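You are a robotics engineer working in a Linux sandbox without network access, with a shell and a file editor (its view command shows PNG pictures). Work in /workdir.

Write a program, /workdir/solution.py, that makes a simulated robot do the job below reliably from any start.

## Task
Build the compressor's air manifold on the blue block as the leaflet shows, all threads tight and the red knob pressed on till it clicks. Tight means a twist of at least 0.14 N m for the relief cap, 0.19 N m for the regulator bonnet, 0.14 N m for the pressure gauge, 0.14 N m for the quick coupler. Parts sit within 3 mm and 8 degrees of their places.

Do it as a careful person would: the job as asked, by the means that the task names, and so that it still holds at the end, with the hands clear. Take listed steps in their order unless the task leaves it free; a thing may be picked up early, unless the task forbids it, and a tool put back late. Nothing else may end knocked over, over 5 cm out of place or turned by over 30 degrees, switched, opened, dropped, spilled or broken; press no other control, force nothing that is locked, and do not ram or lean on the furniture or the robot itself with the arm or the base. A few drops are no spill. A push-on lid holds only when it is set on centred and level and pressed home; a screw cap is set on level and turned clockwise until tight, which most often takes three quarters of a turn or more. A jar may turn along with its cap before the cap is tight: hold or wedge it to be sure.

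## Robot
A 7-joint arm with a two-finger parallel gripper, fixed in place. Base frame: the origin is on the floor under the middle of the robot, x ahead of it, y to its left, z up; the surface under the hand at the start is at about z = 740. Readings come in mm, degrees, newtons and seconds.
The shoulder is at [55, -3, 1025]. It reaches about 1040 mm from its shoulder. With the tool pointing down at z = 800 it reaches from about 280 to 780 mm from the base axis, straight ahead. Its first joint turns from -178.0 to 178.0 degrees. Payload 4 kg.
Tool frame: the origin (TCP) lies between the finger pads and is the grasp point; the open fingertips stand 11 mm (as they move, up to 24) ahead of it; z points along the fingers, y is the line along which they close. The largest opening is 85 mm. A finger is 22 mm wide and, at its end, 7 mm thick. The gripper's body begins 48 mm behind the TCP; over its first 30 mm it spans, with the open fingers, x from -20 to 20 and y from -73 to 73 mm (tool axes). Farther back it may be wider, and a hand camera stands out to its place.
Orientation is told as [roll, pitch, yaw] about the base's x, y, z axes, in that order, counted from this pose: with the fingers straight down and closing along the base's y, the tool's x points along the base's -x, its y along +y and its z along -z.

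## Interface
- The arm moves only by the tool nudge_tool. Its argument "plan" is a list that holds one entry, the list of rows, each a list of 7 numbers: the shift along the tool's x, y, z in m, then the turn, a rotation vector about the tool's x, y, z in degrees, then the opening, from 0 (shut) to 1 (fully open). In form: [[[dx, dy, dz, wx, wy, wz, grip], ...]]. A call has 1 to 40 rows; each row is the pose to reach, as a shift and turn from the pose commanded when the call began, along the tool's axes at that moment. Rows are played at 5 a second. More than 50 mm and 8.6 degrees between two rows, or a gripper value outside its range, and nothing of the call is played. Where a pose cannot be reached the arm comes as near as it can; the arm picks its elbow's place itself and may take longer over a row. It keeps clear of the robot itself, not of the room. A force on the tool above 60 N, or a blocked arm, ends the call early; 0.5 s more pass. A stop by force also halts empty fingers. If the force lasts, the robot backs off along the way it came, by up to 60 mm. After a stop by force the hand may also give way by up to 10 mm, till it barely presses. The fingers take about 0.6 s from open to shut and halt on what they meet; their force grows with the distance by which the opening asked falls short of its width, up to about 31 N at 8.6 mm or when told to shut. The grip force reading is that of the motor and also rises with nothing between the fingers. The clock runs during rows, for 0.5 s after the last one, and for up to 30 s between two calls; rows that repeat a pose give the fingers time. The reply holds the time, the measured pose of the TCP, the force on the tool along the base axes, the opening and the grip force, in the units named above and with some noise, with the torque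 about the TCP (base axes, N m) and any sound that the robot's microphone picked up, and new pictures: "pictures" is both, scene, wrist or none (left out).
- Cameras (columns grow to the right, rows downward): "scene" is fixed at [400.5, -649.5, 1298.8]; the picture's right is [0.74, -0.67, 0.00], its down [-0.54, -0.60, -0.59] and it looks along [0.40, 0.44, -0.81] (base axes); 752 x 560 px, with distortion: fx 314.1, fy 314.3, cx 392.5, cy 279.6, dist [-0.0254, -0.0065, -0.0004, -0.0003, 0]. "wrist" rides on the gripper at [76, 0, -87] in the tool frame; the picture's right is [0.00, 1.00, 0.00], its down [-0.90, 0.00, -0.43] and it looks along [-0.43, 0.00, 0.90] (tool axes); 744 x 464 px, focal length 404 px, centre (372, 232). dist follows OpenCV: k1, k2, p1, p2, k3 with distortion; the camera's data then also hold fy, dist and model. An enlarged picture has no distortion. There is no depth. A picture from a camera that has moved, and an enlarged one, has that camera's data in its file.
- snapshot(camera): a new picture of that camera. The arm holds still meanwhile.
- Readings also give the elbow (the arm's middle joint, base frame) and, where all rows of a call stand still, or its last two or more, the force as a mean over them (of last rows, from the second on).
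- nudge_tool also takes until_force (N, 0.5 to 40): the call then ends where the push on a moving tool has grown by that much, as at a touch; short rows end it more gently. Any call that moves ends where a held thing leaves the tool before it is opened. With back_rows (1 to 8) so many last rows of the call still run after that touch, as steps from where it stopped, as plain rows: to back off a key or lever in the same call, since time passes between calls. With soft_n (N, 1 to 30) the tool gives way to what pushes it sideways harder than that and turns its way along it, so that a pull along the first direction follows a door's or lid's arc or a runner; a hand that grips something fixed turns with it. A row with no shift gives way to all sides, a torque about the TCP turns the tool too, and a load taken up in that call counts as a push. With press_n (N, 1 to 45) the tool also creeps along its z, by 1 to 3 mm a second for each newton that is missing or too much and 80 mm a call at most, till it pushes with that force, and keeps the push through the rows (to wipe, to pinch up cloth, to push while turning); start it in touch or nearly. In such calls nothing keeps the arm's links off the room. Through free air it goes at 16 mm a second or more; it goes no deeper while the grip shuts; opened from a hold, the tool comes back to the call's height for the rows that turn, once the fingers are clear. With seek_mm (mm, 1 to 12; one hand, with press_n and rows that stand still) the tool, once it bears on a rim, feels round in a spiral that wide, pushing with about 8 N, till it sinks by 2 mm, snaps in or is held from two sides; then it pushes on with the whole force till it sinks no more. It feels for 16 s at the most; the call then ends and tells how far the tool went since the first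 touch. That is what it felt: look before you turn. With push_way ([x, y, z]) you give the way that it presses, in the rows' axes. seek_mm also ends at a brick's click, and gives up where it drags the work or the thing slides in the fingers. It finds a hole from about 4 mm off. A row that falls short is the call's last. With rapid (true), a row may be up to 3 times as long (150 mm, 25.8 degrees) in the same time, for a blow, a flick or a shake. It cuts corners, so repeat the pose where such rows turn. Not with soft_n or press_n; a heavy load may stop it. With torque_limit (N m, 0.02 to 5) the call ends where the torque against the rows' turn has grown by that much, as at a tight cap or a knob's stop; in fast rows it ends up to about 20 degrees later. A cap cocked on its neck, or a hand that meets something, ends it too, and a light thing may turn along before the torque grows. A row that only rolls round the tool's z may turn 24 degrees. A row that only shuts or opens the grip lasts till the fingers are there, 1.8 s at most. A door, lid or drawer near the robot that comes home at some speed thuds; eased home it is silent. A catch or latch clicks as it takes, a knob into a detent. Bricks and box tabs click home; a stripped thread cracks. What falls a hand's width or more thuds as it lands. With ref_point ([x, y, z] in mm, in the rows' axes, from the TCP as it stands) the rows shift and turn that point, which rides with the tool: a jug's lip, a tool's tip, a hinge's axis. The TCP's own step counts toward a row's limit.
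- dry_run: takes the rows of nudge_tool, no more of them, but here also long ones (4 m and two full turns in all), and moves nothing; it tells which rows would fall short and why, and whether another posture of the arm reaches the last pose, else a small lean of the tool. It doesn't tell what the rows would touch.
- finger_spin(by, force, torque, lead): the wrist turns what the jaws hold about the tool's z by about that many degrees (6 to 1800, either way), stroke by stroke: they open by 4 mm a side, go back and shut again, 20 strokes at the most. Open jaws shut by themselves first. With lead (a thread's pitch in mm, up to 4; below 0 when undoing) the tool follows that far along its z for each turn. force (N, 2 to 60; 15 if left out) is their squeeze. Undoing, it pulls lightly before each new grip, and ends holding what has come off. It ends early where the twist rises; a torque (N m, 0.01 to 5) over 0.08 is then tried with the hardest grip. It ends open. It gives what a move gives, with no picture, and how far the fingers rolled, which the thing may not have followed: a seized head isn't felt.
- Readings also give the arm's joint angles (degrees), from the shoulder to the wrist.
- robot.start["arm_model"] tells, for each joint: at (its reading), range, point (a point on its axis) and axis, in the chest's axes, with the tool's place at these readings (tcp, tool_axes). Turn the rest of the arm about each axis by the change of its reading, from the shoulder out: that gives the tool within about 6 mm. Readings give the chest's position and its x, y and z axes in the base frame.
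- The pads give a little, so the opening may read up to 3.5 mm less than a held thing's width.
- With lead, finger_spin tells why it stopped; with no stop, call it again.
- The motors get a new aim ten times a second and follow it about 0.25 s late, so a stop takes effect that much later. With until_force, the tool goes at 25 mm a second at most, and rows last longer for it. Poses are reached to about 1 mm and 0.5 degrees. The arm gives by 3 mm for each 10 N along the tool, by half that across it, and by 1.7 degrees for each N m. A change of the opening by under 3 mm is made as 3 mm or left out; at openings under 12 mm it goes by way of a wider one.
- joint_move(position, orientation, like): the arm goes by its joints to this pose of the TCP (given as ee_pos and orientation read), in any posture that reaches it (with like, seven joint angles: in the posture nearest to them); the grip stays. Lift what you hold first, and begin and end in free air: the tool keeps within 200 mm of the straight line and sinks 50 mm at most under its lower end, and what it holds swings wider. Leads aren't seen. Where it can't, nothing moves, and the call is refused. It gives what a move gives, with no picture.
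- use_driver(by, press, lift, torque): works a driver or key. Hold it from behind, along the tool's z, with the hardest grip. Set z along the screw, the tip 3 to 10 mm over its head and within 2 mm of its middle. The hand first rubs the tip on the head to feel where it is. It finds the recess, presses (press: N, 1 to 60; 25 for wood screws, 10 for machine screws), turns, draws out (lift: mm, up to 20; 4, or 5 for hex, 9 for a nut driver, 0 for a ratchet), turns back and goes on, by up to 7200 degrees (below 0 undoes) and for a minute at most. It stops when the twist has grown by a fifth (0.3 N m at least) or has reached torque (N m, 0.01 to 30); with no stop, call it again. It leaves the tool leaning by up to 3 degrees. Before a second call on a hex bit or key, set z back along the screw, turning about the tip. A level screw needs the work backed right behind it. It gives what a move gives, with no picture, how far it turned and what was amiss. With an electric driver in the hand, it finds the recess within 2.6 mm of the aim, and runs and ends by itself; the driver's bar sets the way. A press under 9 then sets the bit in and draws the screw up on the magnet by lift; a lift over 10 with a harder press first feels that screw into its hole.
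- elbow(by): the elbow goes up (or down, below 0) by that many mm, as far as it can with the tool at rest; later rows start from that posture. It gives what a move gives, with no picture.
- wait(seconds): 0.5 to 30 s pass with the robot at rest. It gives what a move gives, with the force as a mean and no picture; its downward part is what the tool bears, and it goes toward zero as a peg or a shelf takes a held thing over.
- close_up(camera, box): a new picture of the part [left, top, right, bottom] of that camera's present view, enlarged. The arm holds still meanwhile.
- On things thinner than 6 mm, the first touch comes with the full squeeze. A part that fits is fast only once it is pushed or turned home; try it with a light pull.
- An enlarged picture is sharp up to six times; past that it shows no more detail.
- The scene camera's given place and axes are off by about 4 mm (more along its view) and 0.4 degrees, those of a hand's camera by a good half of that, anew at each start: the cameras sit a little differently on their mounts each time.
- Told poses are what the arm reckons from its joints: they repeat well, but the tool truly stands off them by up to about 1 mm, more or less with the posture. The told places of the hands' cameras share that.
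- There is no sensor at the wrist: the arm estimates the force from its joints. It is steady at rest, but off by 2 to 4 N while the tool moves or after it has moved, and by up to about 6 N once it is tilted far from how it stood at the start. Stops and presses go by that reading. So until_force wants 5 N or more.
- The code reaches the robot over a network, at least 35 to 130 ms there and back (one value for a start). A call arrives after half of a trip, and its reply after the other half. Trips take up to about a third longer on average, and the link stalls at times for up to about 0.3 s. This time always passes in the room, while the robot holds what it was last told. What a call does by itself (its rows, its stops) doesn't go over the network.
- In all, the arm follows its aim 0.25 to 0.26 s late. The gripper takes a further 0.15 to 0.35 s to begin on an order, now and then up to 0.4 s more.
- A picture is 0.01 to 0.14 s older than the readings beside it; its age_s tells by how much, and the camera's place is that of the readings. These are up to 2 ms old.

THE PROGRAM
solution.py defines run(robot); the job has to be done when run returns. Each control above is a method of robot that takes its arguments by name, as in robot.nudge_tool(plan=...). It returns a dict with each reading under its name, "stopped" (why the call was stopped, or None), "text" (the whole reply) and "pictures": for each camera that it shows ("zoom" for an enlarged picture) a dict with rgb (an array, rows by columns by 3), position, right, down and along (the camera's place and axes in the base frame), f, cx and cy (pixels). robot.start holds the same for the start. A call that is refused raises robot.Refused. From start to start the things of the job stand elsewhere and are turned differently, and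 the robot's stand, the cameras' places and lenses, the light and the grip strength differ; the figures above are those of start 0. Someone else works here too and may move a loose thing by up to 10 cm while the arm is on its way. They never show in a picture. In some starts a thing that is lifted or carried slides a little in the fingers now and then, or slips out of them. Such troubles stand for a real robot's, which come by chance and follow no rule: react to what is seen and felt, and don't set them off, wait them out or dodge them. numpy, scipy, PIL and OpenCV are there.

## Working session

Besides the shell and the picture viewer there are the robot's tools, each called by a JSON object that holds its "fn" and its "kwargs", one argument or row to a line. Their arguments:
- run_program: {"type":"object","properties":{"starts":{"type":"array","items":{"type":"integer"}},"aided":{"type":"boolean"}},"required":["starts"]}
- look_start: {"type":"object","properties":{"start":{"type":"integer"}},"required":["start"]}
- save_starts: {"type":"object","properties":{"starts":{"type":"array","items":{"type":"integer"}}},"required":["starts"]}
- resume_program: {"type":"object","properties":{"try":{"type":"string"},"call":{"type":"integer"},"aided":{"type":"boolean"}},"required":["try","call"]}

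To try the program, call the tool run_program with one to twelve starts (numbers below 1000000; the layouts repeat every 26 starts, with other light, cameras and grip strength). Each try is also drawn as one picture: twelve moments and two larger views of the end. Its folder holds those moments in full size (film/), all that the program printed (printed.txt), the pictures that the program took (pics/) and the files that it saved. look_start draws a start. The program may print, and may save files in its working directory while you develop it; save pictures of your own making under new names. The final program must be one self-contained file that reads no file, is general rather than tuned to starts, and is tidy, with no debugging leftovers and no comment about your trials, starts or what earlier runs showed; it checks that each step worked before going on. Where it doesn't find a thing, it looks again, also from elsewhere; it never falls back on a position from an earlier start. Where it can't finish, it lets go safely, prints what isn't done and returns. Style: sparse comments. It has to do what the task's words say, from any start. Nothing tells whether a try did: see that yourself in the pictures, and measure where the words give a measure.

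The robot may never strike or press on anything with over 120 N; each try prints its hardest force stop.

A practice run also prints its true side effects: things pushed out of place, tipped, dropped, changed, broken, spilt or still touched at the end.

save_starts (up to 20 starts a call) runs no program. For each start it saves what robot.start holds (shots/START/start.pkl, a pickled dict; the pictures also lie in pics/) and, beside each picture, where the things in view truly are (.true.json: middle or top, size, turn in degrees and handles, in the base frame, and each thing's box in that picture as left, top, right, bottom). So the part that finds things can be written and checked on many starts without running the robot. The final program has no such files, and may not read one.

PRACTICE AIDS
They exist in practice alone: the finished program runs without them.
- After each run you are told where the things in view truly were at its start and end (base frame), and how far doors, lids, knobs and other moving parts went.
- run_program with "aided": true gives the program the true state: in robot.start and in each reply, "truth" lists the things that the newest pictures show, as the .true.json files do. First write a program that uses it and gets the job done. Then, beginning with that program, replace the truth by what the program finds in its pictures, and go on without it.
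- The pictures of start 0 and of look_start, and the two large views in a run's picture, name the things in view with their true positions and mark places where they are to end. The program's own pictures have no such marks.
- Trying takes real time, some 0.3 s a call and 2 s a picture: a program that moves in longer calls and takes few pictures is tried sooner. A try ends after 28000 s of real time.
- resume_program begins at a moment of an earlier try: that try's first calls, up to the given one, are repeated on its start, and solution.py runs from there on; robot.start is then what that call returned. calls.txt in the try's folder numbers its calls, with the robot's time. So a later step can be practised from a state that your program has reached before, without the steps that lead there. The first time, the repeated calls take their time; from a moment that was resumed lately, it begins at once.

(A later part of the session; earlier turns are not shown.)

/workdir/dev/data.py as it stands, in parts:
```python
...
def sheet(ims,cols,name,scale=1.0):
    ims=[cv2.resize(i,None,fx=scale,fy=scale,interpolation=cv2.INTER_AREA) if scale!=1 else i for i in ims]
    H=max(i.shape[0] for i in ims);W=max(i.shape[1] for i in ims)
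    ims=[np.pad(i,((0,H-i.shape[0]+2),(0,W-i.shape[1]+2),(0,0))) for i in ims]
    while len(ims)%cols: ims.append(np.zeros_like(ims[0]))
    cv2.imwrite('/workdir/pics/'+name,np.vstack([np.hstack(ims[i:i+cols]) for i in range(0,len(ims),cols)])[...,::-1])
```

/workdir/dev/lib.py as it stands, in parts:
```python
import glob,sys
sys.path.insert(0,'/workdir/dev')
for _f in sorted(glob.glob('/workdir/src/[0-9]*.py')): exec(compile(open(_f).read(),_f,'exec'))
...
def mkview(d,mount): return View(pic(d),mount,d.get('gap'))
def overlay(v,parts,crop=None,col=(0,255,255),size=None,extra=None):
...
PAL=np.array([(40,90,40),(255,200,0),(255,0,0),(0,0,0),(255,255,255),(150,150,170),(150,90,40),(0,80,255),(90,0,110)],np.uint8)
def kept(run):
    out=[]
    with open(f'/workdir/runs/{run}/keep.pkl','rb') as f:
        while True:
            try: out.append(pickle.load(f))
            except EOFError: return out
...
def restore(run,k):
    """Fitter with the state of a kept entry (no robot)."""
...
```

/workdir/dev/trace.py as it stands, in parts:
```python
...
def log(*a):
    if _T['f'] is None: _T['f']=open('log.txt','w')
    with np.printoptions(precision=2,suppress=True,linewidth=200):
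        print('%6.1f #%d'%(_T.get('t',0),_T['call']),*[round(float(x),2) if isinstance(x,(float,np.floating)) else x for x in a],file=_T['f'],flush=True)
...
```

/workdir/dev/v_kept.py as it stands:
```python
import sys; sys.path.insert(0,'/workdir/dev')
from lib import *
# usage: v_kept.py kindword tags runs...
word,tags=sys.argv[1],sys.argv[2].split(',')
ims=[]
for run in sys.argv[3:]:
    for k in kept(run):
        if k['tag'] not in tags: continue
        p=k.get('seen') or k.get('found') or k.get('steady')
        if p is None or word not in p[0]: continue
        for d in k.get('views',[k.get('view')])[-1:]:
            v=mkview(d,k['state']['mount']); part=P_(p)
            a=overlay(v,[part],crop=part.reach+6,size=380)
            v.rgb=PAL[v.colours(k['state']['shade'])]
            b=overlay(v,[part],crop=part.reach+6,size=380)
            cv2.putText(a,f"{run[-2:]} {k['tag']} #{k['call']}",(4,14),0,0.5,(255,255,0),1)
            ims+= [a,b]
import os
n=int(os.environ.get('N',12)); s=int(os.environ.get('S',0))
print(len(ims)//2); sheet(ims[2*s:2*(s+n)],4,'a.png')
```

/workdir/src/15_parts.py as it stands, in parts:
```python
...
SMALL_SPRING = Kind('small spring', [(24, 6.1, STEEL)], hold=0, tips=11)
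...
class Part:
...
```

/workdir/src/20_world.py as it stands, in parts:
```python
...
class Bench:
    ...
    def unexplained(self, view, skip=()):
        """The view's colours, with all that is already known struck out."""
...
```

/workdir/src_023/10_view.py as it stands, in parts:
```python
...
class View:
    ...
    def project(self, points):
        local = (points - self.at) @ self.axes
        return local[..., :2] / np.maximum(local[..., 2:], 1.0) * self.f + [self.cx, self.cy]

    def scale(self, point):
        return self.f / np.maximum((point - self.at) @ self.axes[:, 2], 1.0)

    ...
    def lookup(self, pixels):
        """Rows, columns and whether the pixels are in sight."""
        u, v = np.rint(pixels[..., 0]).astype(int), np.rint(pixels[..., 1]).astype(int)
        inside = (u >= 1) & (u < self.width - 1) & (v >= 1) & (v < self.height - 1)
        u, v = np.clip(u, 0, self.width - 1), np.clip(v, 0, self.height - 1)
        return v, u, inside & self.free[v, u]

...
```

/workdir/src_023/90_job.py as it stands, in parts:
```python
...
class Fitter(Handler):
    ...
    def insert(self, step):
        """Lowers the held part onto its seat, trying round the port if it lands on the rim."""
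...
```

```bash
cd /workdir && grep -n -E "small spring|SEARCH|TROUBLE|=====" runs/025_start46/log.txt | cut -c1-200 | head -70; echo; grep -n -E "small spring|SEARCH|TROUBLE|!" runs/025_start20/log.txt | cut -c1-200 | head -70; cat runs/025_start46/printed.txt | head -40; ls runs/025_start46
```

```text
3:  40.5 #28 ===== relief poppet
12: 109.3 #61 ===== small spring
13: 114.3 #64   recognise small spring 1.67 0.93
14: 114.3 #65 inspect small spring  moved [-0.2 -0.1 -0. ]
16: 121.6 #70 TROUBLE the small spring is not where it was
18: 126.4 #74 ===== small spring
19: 129.7 #76   recognise small spring 0.73 0.0
20: 134.8 #79   recognise small spring 0.12 0.0
21: 134.8 #80   STOCK gone [] new [] missing ['small spring']
22: 134.8 #80 inspect small spring LOST
23: 140.0 #84   STOCK gone [] new [('small spring', '')] missing []
24: 140.0 #84 SEARCH small spring []
25: 144.0 #86   recognise small spring 0.74 0.63
26: 147.3 #88   recognise small spring 0.71 0.41
27: 147.3 #89   STOCK gone [] new [('small spring', '')] missing []
28: 147.3 #89 inspect small spring LOST
29: 153.3 #92   recognise small spring 0.7 0.65
30: 158.3 #95   recognise small spring 0.68 0.51
31: 158.3 #96   STOCK gone [] new [] missing ['small spring']
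32: 158.3 #96 inspect small spring LOST
33: 165.3 #100   STOCK gone [] new [('small spring', '')] missing []
34: 165.3 #100 SEARCH small spring []
35: 171.3 #103   recognise small spring 0.07 0.0
36: 171.3 #104   STOCK gone [] new [] missing ['small spring']
37: 171.3 #104 inspect small spring LOST
38: 171.3 #104 TROUBLE the small spring is nowhere to be seen
40: 177.0 #108 ===== small spring
41: 181.5 #112   STOCK gone [] new [('small spring', '')] missing []
42: 181.5 #112 SEARCH small spring []
43: 184.0 #114   recognise small spring 0.14 0.41
44: 184.0 #115   STOCK gone [] new [('small spring', '')] missing []
45: 184.0 #115 inspect small spring LOST
46: 187.8 #117   recognise small spring 0.01 0.03
47: 187.8 #118   STOCK gone [] new [] missing ['small spring']
48: 187.8 #118 inspect small spring LOST
49: 192.6 #122   STOCK gone [] new [('small spring', '')] missing []
50: 192.6 #122 SEARCH small spring []
51: 198.2 #125   recognise small spring 0.44 0.21
52: 198.2 #126   STOCK gone [] new [] missing ['small spring']
53: 198.2 #126 inspect small spring LOST
54: 204.4 #130   STOCK gone [] new [('small spring', '')] missing []
55: 204.4 #130 SEARCH small spring []
56: 204.4 #130 TROUBLE the small spring is nowhere to be seen
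58: 212.5 #135 ===== small spring
59: 216.6 #137   recognise small spring 0.36 0.24
60: 216.6 #138   STOCK gone [] new [] missing ['small spring']
61: 216.6 #138 inspect small spring LOST
62: 224.1 #143   STOCK gone [] new [('small spring', '')] missing []
63: 224.1 #143 SEARCH small spring []
64: 229.6 #146   recognise small spring 0.72 0.65
65: 232.1 #148   recognise small spring 0.79 0.42
66: 232.1 #149   STOCK gone [] new [('small spring', '')] missing []
67: 232.1 #149 inspect small spring LOST
68: 234.9 #151   recognise small spring 0.74 0.63
69: 237.3 #153   recognise small spring 0.91 0.67
70: 237.3 #154 inspect small spring  moved [ 1.7 -1.1 -0. ]
71: 237.3 #154 TROUBLE there is no way to take the small spring
73: 243.4 #158 ===== small spring
74: 246.7 #160   recognise small spring 0.71 0.65
75: 249.1 #162   recognise small spring 0.75 0.37
76: 249.1 #163   STOCK gone [] new [('small spring', '')] missing []
77: 249.1 #163 inspect small spring LOST
78: 252.2 #165   recognise small spring 0.35 0.13
79: 252.2 #166   STOCK gone [] new [] missing ['small spring']
80: 252.2 #166 inspect small spring LOST
81: 257.2 #170   STOCK gone [] new [('small spring', '')] missing []
82: 257.2 #170 SEARCH small spring []
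83: 260.4 #172   recognise small spring 0.43 0.1
84: 260.4 #173   STOCK gone [] new [] missing ['small spring']
85: 260.4 #173 inspect small spring LOST

12: 106.4 #58 ===== small spring
13: 111.5 #61   recognise small spring 1.73 0.97
14: 111.5 #62 inspect small spring  moved [-0.4 -0.1 -0. ]
16: 129.7 #75 pick small spring cost 3.09 lean 23 slant 22 w 12.2 gap 12.8 grip 24.7 J [ 31.  65.  -3.  44.  27.  67. -83.]
18: 147.7 #87   recognise small spring 1.71 0.7
19: 147.7 #88 inspect small spring  moved [ 0.1 -0.3 -0. ]
21: 164.3 #101 pick small spring cost 1.81 lean 0 slant 0 w 12.2 gap 12.5 grip 24.7 J [  6.  35. -17. 115.  18.  32. -86.]
22: 165.3 #102    ! nudge_tool stopped in row 3: the held thing left the tool; the commanded pose is now the measured one 
23: 165.3 #102 TROUBLE the arm was stopped on its way
25: 172.2 #107 ===== small spring
26: 177.8 #111   STOCK gone [] new [('small spring', '')] missing []
27: 177.8 #111 SEARCH small spring []
28: 182.0 #114   recognise small spring 0.74 0.5
29: 185.8 #116   recognise small spring 0.85 0.43
30: 185.8 #117   STOCK gone [] new [] missing ['small spring']
31: 185.8 #117 inspect small spring LOST
32: 191.3 #121   STOCK gone [] new [('small spring', '')] missing []
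33: 191.3 #121 SEARCH small spring []
34: 194.6 #123   recognise small spring 0.39 0.59
35: 194.6 #124   STOCK gone [] new [] missing ['small spring']
36: 194.6 #124 inspect small spring LOST
37: 200.1 #128   STOCK gone [] new [] missing ['small spring']
38: 225.2 #146   STOCK gone [] new [] missing ['small spring']
39: 225.2 #146 SEARCH small spring ['small spring']
40: 236.4 #151   STOCK gone [] new [] missing ['small spring']
41: 266.1 #171   STOCK gone [] new [('small spring', '')] missing []
42: 266.1 #171 SEARCH small spring []
43: 266.1 #171 TROUBLE the small spring is nowhere to be seen
45: 275.9 #176 ===== small spring
46: 278.1 #178   recognise small spring 1.01 0.73
47: 281.9 #180   recognise small spring 0.92 0.65
48: 281.9 #181 inspect small spring  moved [-0.1  0.   0. ]
50: 302.2 #195 pick small spring cost 3.28 lean 0 slant 90 w 12.2 gap 12.8 grip 24.9 J [ 32.  37.  22. 114. -23.  34. -42.]
52: 320.0 #208   recognise small spring 1.21 0.63
53: 323.8 #210   recognise small spring 0.99 0.6
54: 323.8 #211 inspect small spring  moved [ 1.4 -0.9  5.9]
56: 336.2 #220 TROUBLE the grip on the small spring is wrong
58: 343.5 #225 ===== small spring
59: 345.9 #227   recognise small spring 0.83 0.57
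60: 350.0 #229   recognise small spring 0.97 0.56
61: 350.0 #230 inspect small spring  moved [ 0.1 -2.3 -0. ]
63: 365.4 #242 TROUBLE the grip on the small spring is wrong
65: 372.7 #247 ===== small spring
66: 375.2 #249   recognise small spring 1.04 0.73
67: 379.0 #251   recognise small spring 0.87 0.6
68: 379.0 #252 inspect small spring  moved [-1.2  4.2 -5.9]
70: 396.8 #265 pick small spring cost 3.18 lean 0 slant 90 w 12.2 gap 12.5 grip 24.7 J [  3.  37. -22. 114.  24.  33.  49.]
72: 411.7 #277   recognise small spring 1.17 0.8
73: 416.9 #280   recognise small spring 0.95 0.65
74: 416.9 #281 inspect small spring  moved [-0.7 -0.6  0. ]
76: 435.2 #293 pick small spring cost 8.06 lean 30 slant 60 w 12.2 gap 12.8 grip 24.7 J [ 35.  46.  -5. 101.  32.  57.  29.]
78: 459.3 #307   recognise small spring 1.8 0.76
79: 459.3 #308 inspect small spring  moved [ 0.1  1.4 -0. ]
81: 476.5 #321 pick small spring cost 1.86 lean 0 slant 0 w 12.2 gap 12.5 grip 25.3 J [ 12.  34. -10. 115.  10.  32. -58.]
84: 493.1 #334 insert small spring shift [0. 0.] off [ 0.65  0.13 -0.6 ] foot -0.6 [1.5 0.9 1.9]
85: 496.1 #337 on_port small spring [-0.13  0.73  1.51  1.89  0.86  1.61  5.19  0.68  1.28  9.5   0.48  0.94] []
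133: 747.5 #482    ! nudge_tool stopped in row 5: the held thing left the tool; the commanded pose is now the measured one 
134: 747.5 #482 TROUBLE the arm was stopped on its way
138: 795.4 #511 SEARCH valve pin ['valve pin']
140: 805.5 #516 SEARCH valve pin []
222:1249.5 #813    ! nudge_tool stopped in row 20: the force on the tool changed by as much as was asked; the commanded pose now lies on the r heard: snap
228:1274.6 #832    ! nudge_tool stopped in row 4: the held thing left the tool; the commanded pose is now the measured one 
229:1274.6 #832 TROUBLE the pressure gauge slipped out
232:1286.7 #840 SEARCH pressure gauge []
Trouble: the small spring is nowhere to be seen.
Not done: small spring, relief cap, valve pin, regulator piston, large spring, regulator bonnet, regulator knob, pressure gauge, quick coupler, quick coupler
calls.txt
film
film.png
keep.pkl
log.txt
pics
printed.txt
solution.py
```

```bash
cd /workdir && N=8 python3 dev/v_kept.py "small" recognise 025_start46
```

```text
34
```

View /workdir/pics/a.png

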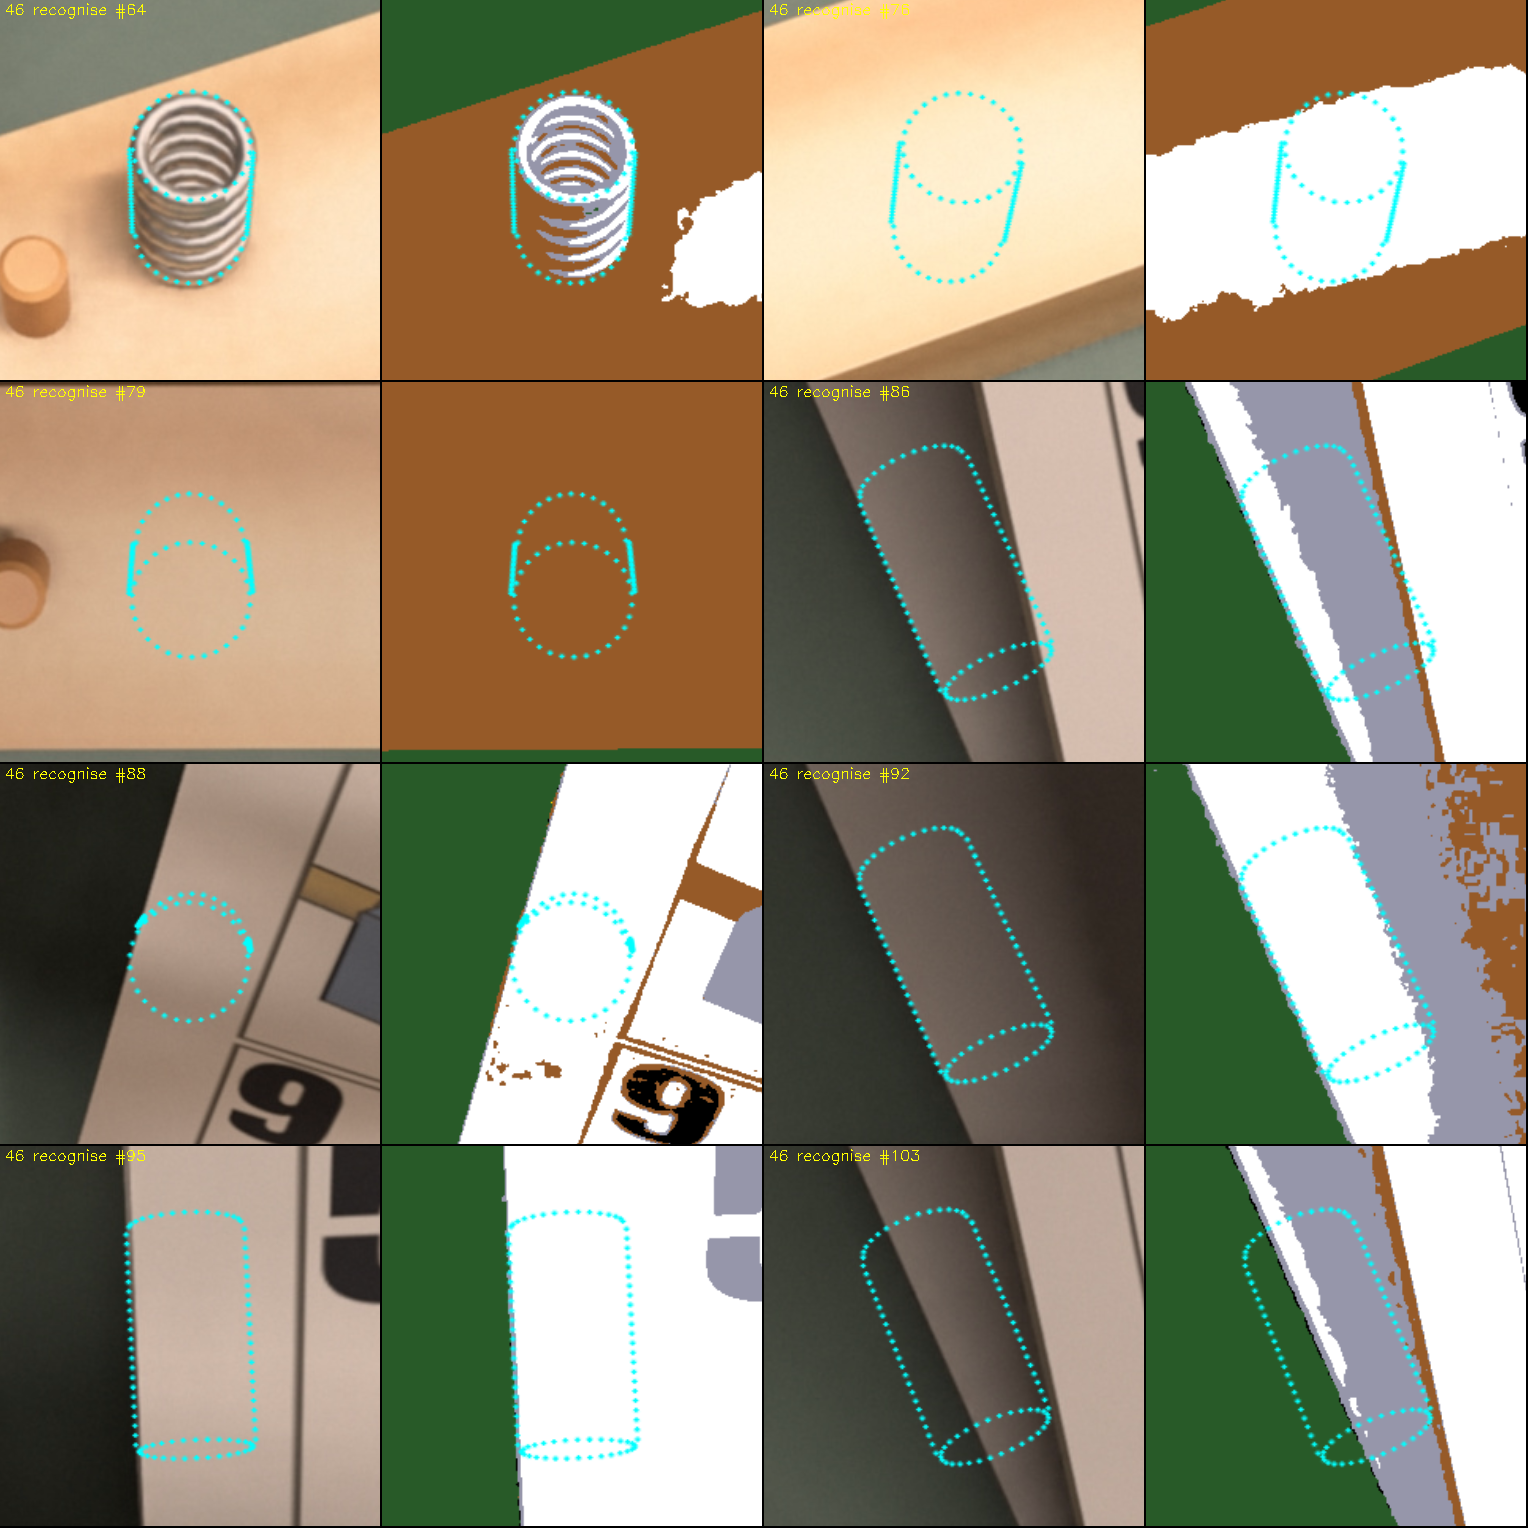

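```bash
cd /workdir && cat > dev/v_stock.py <<'EOF'
import sys; sys.path.insert(0,'/workdir/dev')
from lib import *
run=sys.argv[1]; target=np.array(eval(sys.argv[2])); lo,hi=int(sys.argv[3]),int(sys.argv[4])
ims=[]
for k in kept(run):
    if k['tag']!='stock' or not lo<=k['call']<=hi: continue
    w=restore(run,k)
    for d in k['views']:
        v=mkview(d,k['state']['mount'])
        if not v.lookup(v.project(target[None]))[2][0]: continue
        p=Part(SMALL_SPRING,target,X)
        class Q:
            middle=target
            def edges(s,at): return (np.zeros((0,3)),)
        w.bench.loose=[q for q in w.bench.loose if q.kind is not SMALL_SPRING]
        col=w.bench.unexplained(v)
        a=overlay(v,[Q()],crop=40,size=300); v.rgb=PAL[col]; b=overlay(v,[Q()],crop=40,size=300)
        cv2.putText(a,f"#{k['call']} {v.scale(target):.2f}",(4,14),0,0.5,(255,255,0),1)
        ims+=[a,b]
print(len(ims)//2); sheet(ims[:30],6,'a.png')
EOF
python3 dev/v_stock.py 025_start46 "[723,217,770]" 70 200; cat dev/data.py | head -40
```

```text
17
import pickle, numpy as np, cv2
STARTS=[0,1,2,3,4,5,6,7,8,9,11,12]
def pic(d):
    p=dict(d); p['rgb']=cv2.imdecode(np.frombuffer(d['png'],np.uint8),cv2.IMREAD_COLOR); return p
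def load(s):
    return pickle.load(open(f'/workdir/runs/010_start{s}/log.pkl','rb'))
def sheet(ims,cols,name,scale=1.0):
    ims=[cv2.resize(i,None,fx=scale,fy=scale,interpolation=cv2.INTER_AREA) if scale!=1 else i for i in ims]
    H=max(i.shape[0] for i in ims);W=max(i.shape[1] for i in ims)
    ims=[np.pad(i,((0,H-i.shape[0]+2),(0,W-i.shape[1]+2),(0,0))) for i in ims]
    while len(ims)%cols: ims.append(np.zeros_like(ims[0]))
    cv2.imwrite('/workdir/pics/'+name,np.vstack([np.hstack(ims[i:i+cols]) for i in range(0,len(ims),cols)])[...,::-1])
```

View /workdir/pics/a.png

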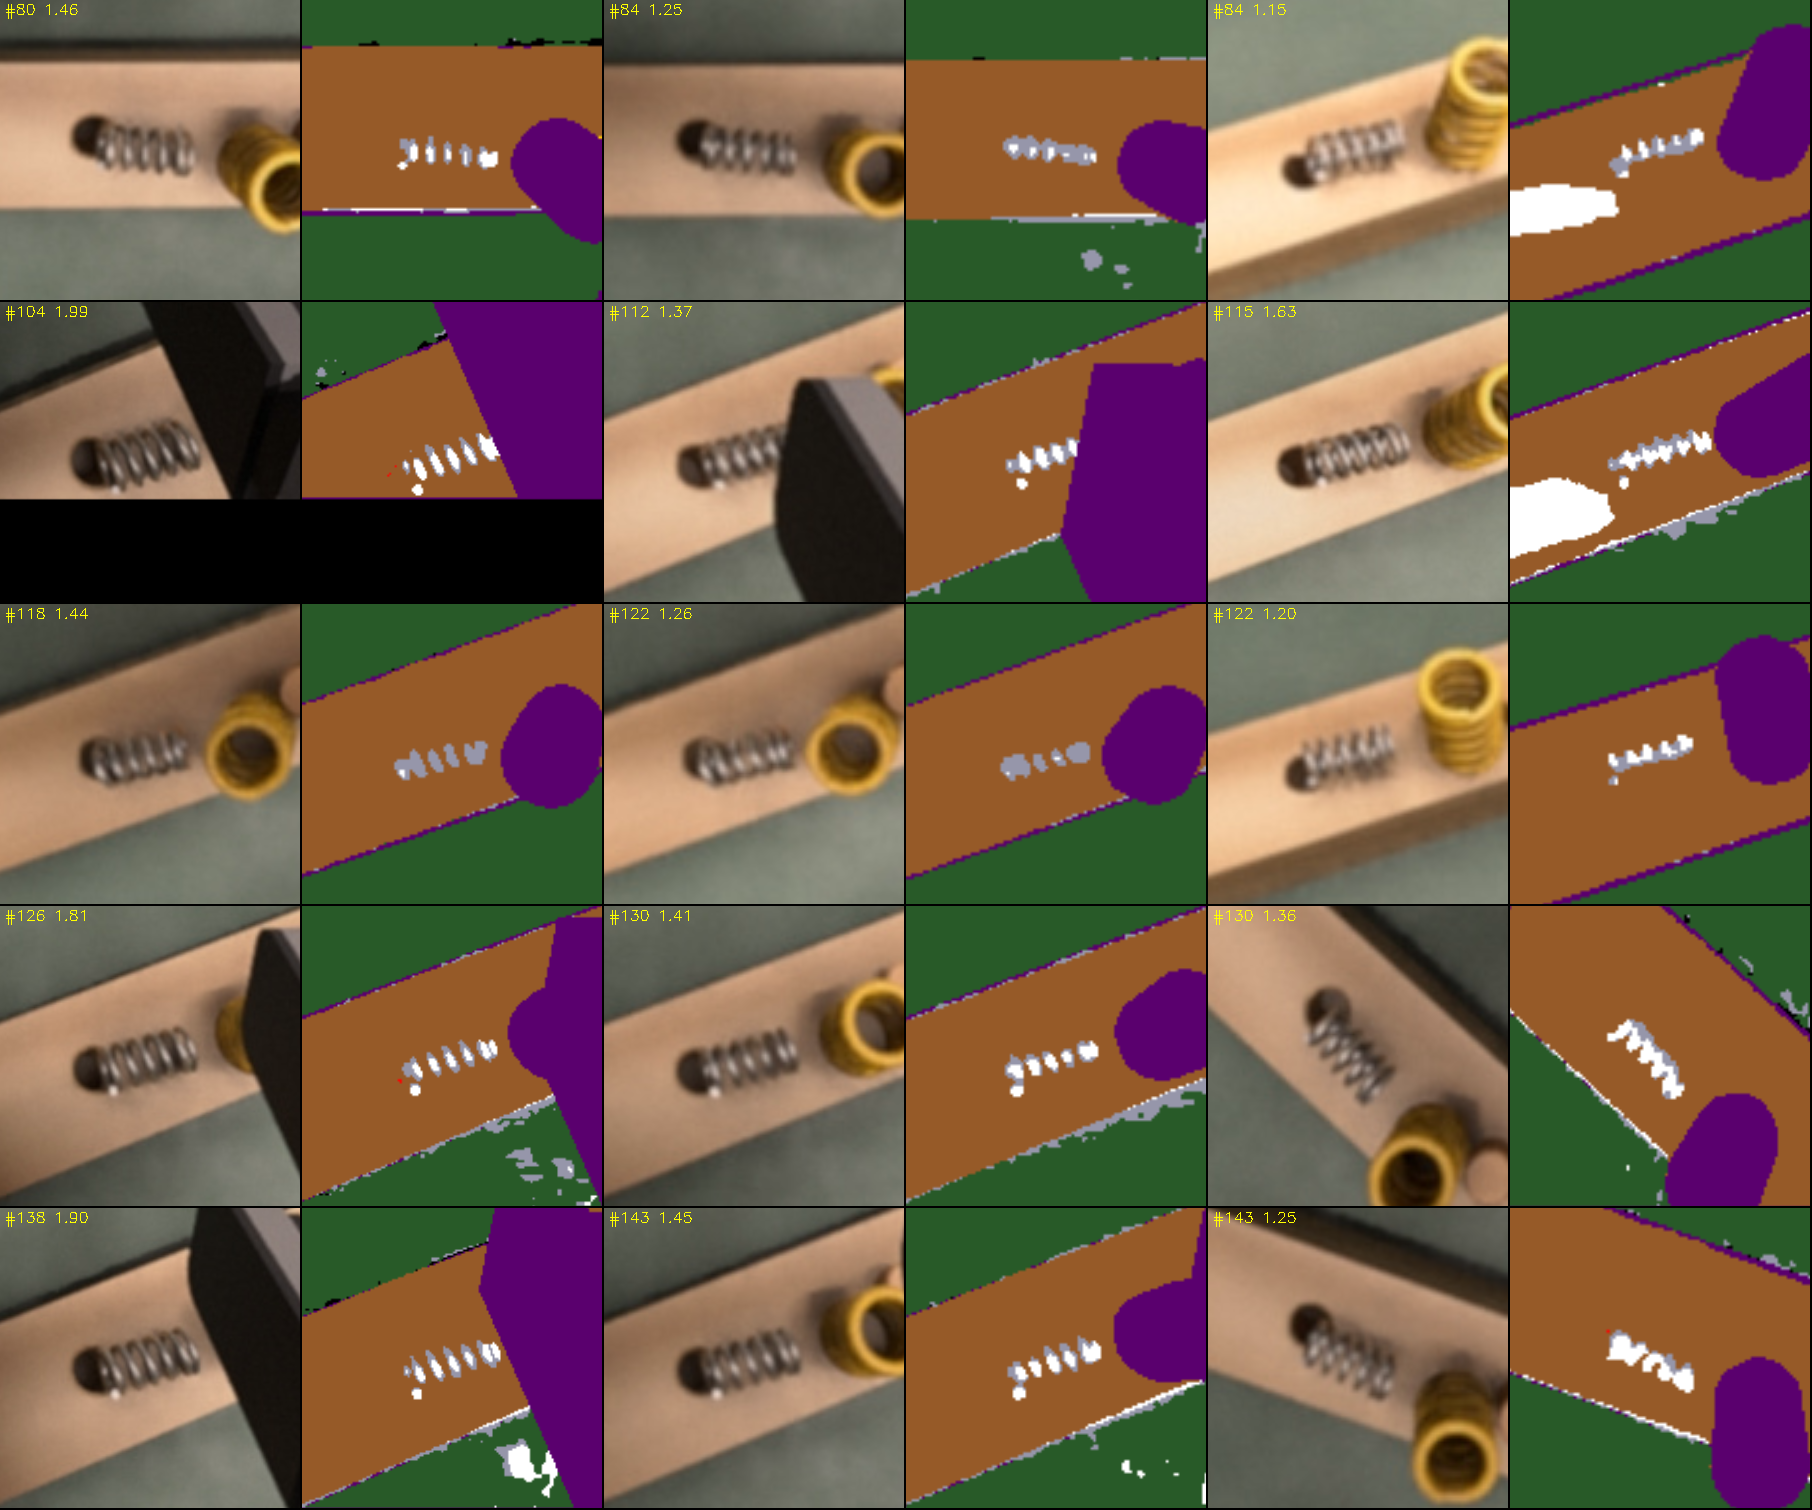

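```bash
cd /workdir && S=2 N=10 python3 dev/v_kept.py "small" recognise 025_start20 && python3 -c "
import cv2
im=cv2.imread('pics/a.png'); cv2.imwrite('pics/a.png',cv2.resize(im,None,fx=0.7,fy=0.7,interpolation=cv2.INTER_AREA))"
```

```text
16
```

View /workdir/pics/a.png

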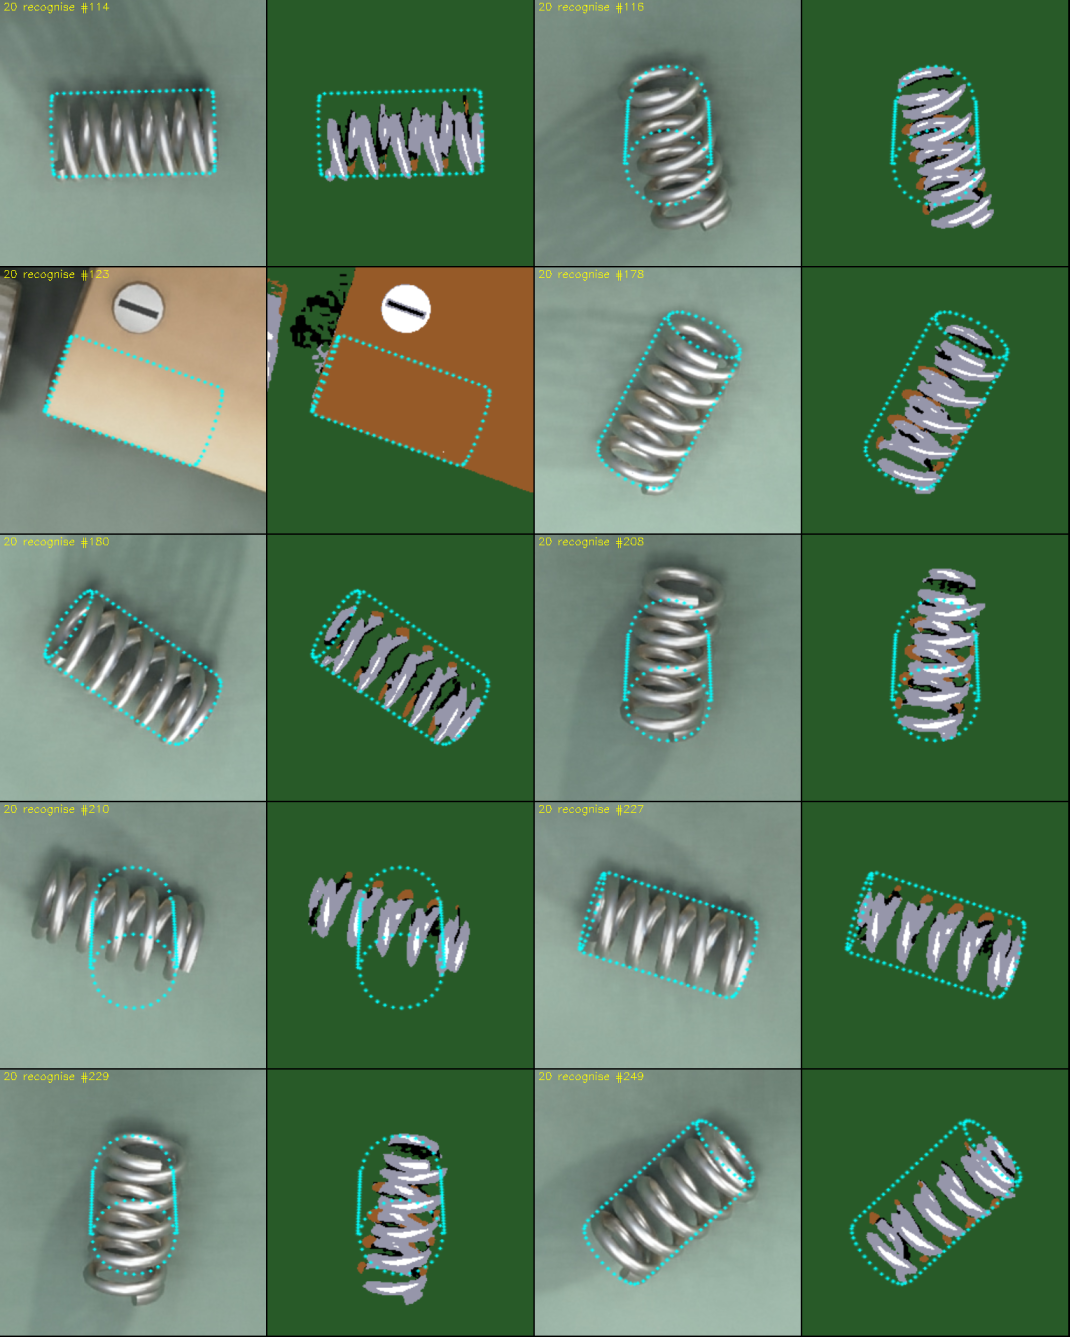

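```bash
cd /workdir && cat > dev/t_coil.py <<'EOF'
import sys; sys.path.insert(0,'/workdir/dev')
from lib import *
def tex(v,scale):
    light=np.log(cv2.GaussianBlur(v.rgb.astype(np.float32).mean(-1),(0,0),max(0.5,0.15*scale))+6)
    k=cv2.getStructuringElement(cv2.MORPH_ELLIPSE,(int(4.5*scale)|1,)*2)
    return cv2.morphologyEx(light,cv2.MORPH_CLOSE,k)-cv2.morphologyEx(light,cv2.MORPH_OPEN,k),k
ims=[]
def add(v,target,lab):
    s=v.scale(target); t,k=tex(v,s)
    class Q:
        middle=target
        def edges(s,at): return (np.zeros((0,3)),)
    a=overlay(v,[Q()],crop=28,size=200)
    m=cv2.morphologyEx((t>0.2).astype(np.uint8),cv2.MORPH_OPEN,k)
    v.rgb=np.dstack([np.clip(t*400,0,255).astype(np.uint8)]*3); v.rgb[m>0,2]=0; b=overlay(v,[Q()],crop=28,size=200)
    cv2.putText(a,f"{lab} {s:.2f}",(4,14),0,0.5,(255,255,0),1); ims.extend([a,b])
for k in kept('025_start20'):
    if k['tag']=='recognise' and k['call'] in (61,87,114,116,180,208,210): add(mkview(k['views'][-1],k['state']['mount']),k['found'][1],k['call'])
T=np.array([723,217,770.])
for k in kept('025_start46'):
    if k['tag']=='recognise' and k['call'] in (64,): add(mkview(k['views'][-1],k['state']['mount']),k['found'][1],k['call'])
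    if k['tag']=='stock' and k['call'] in (80,84,115,122):
        for d in k['views']:
            v=mkview(d,k['state']['mount'])
            if v.lookup(v.project(T[None]))[2][0]: add(v,T,k['call'])
for run in ('025_start19','025_start21','025_start22','025_start45','025_start47','025_start48','025_start65'):
    K=kept(run); k=[x for x in K if x['tag']=='survey'][0]
    T=[p[1] for p in k['state']['loose'] if p[0]=='small spring'][0]; n=0
    for d in k['views']:
        v=mkview(d,k['state']['mount'])
        if v.lookup(v.project(T[None]))[2][0] and n<2: add(v,T,run[-2:]); n+=1
sheet(ims,8,'a.png')
EOF
python3 dev/t_coil.py
```

```text
(no output)
```

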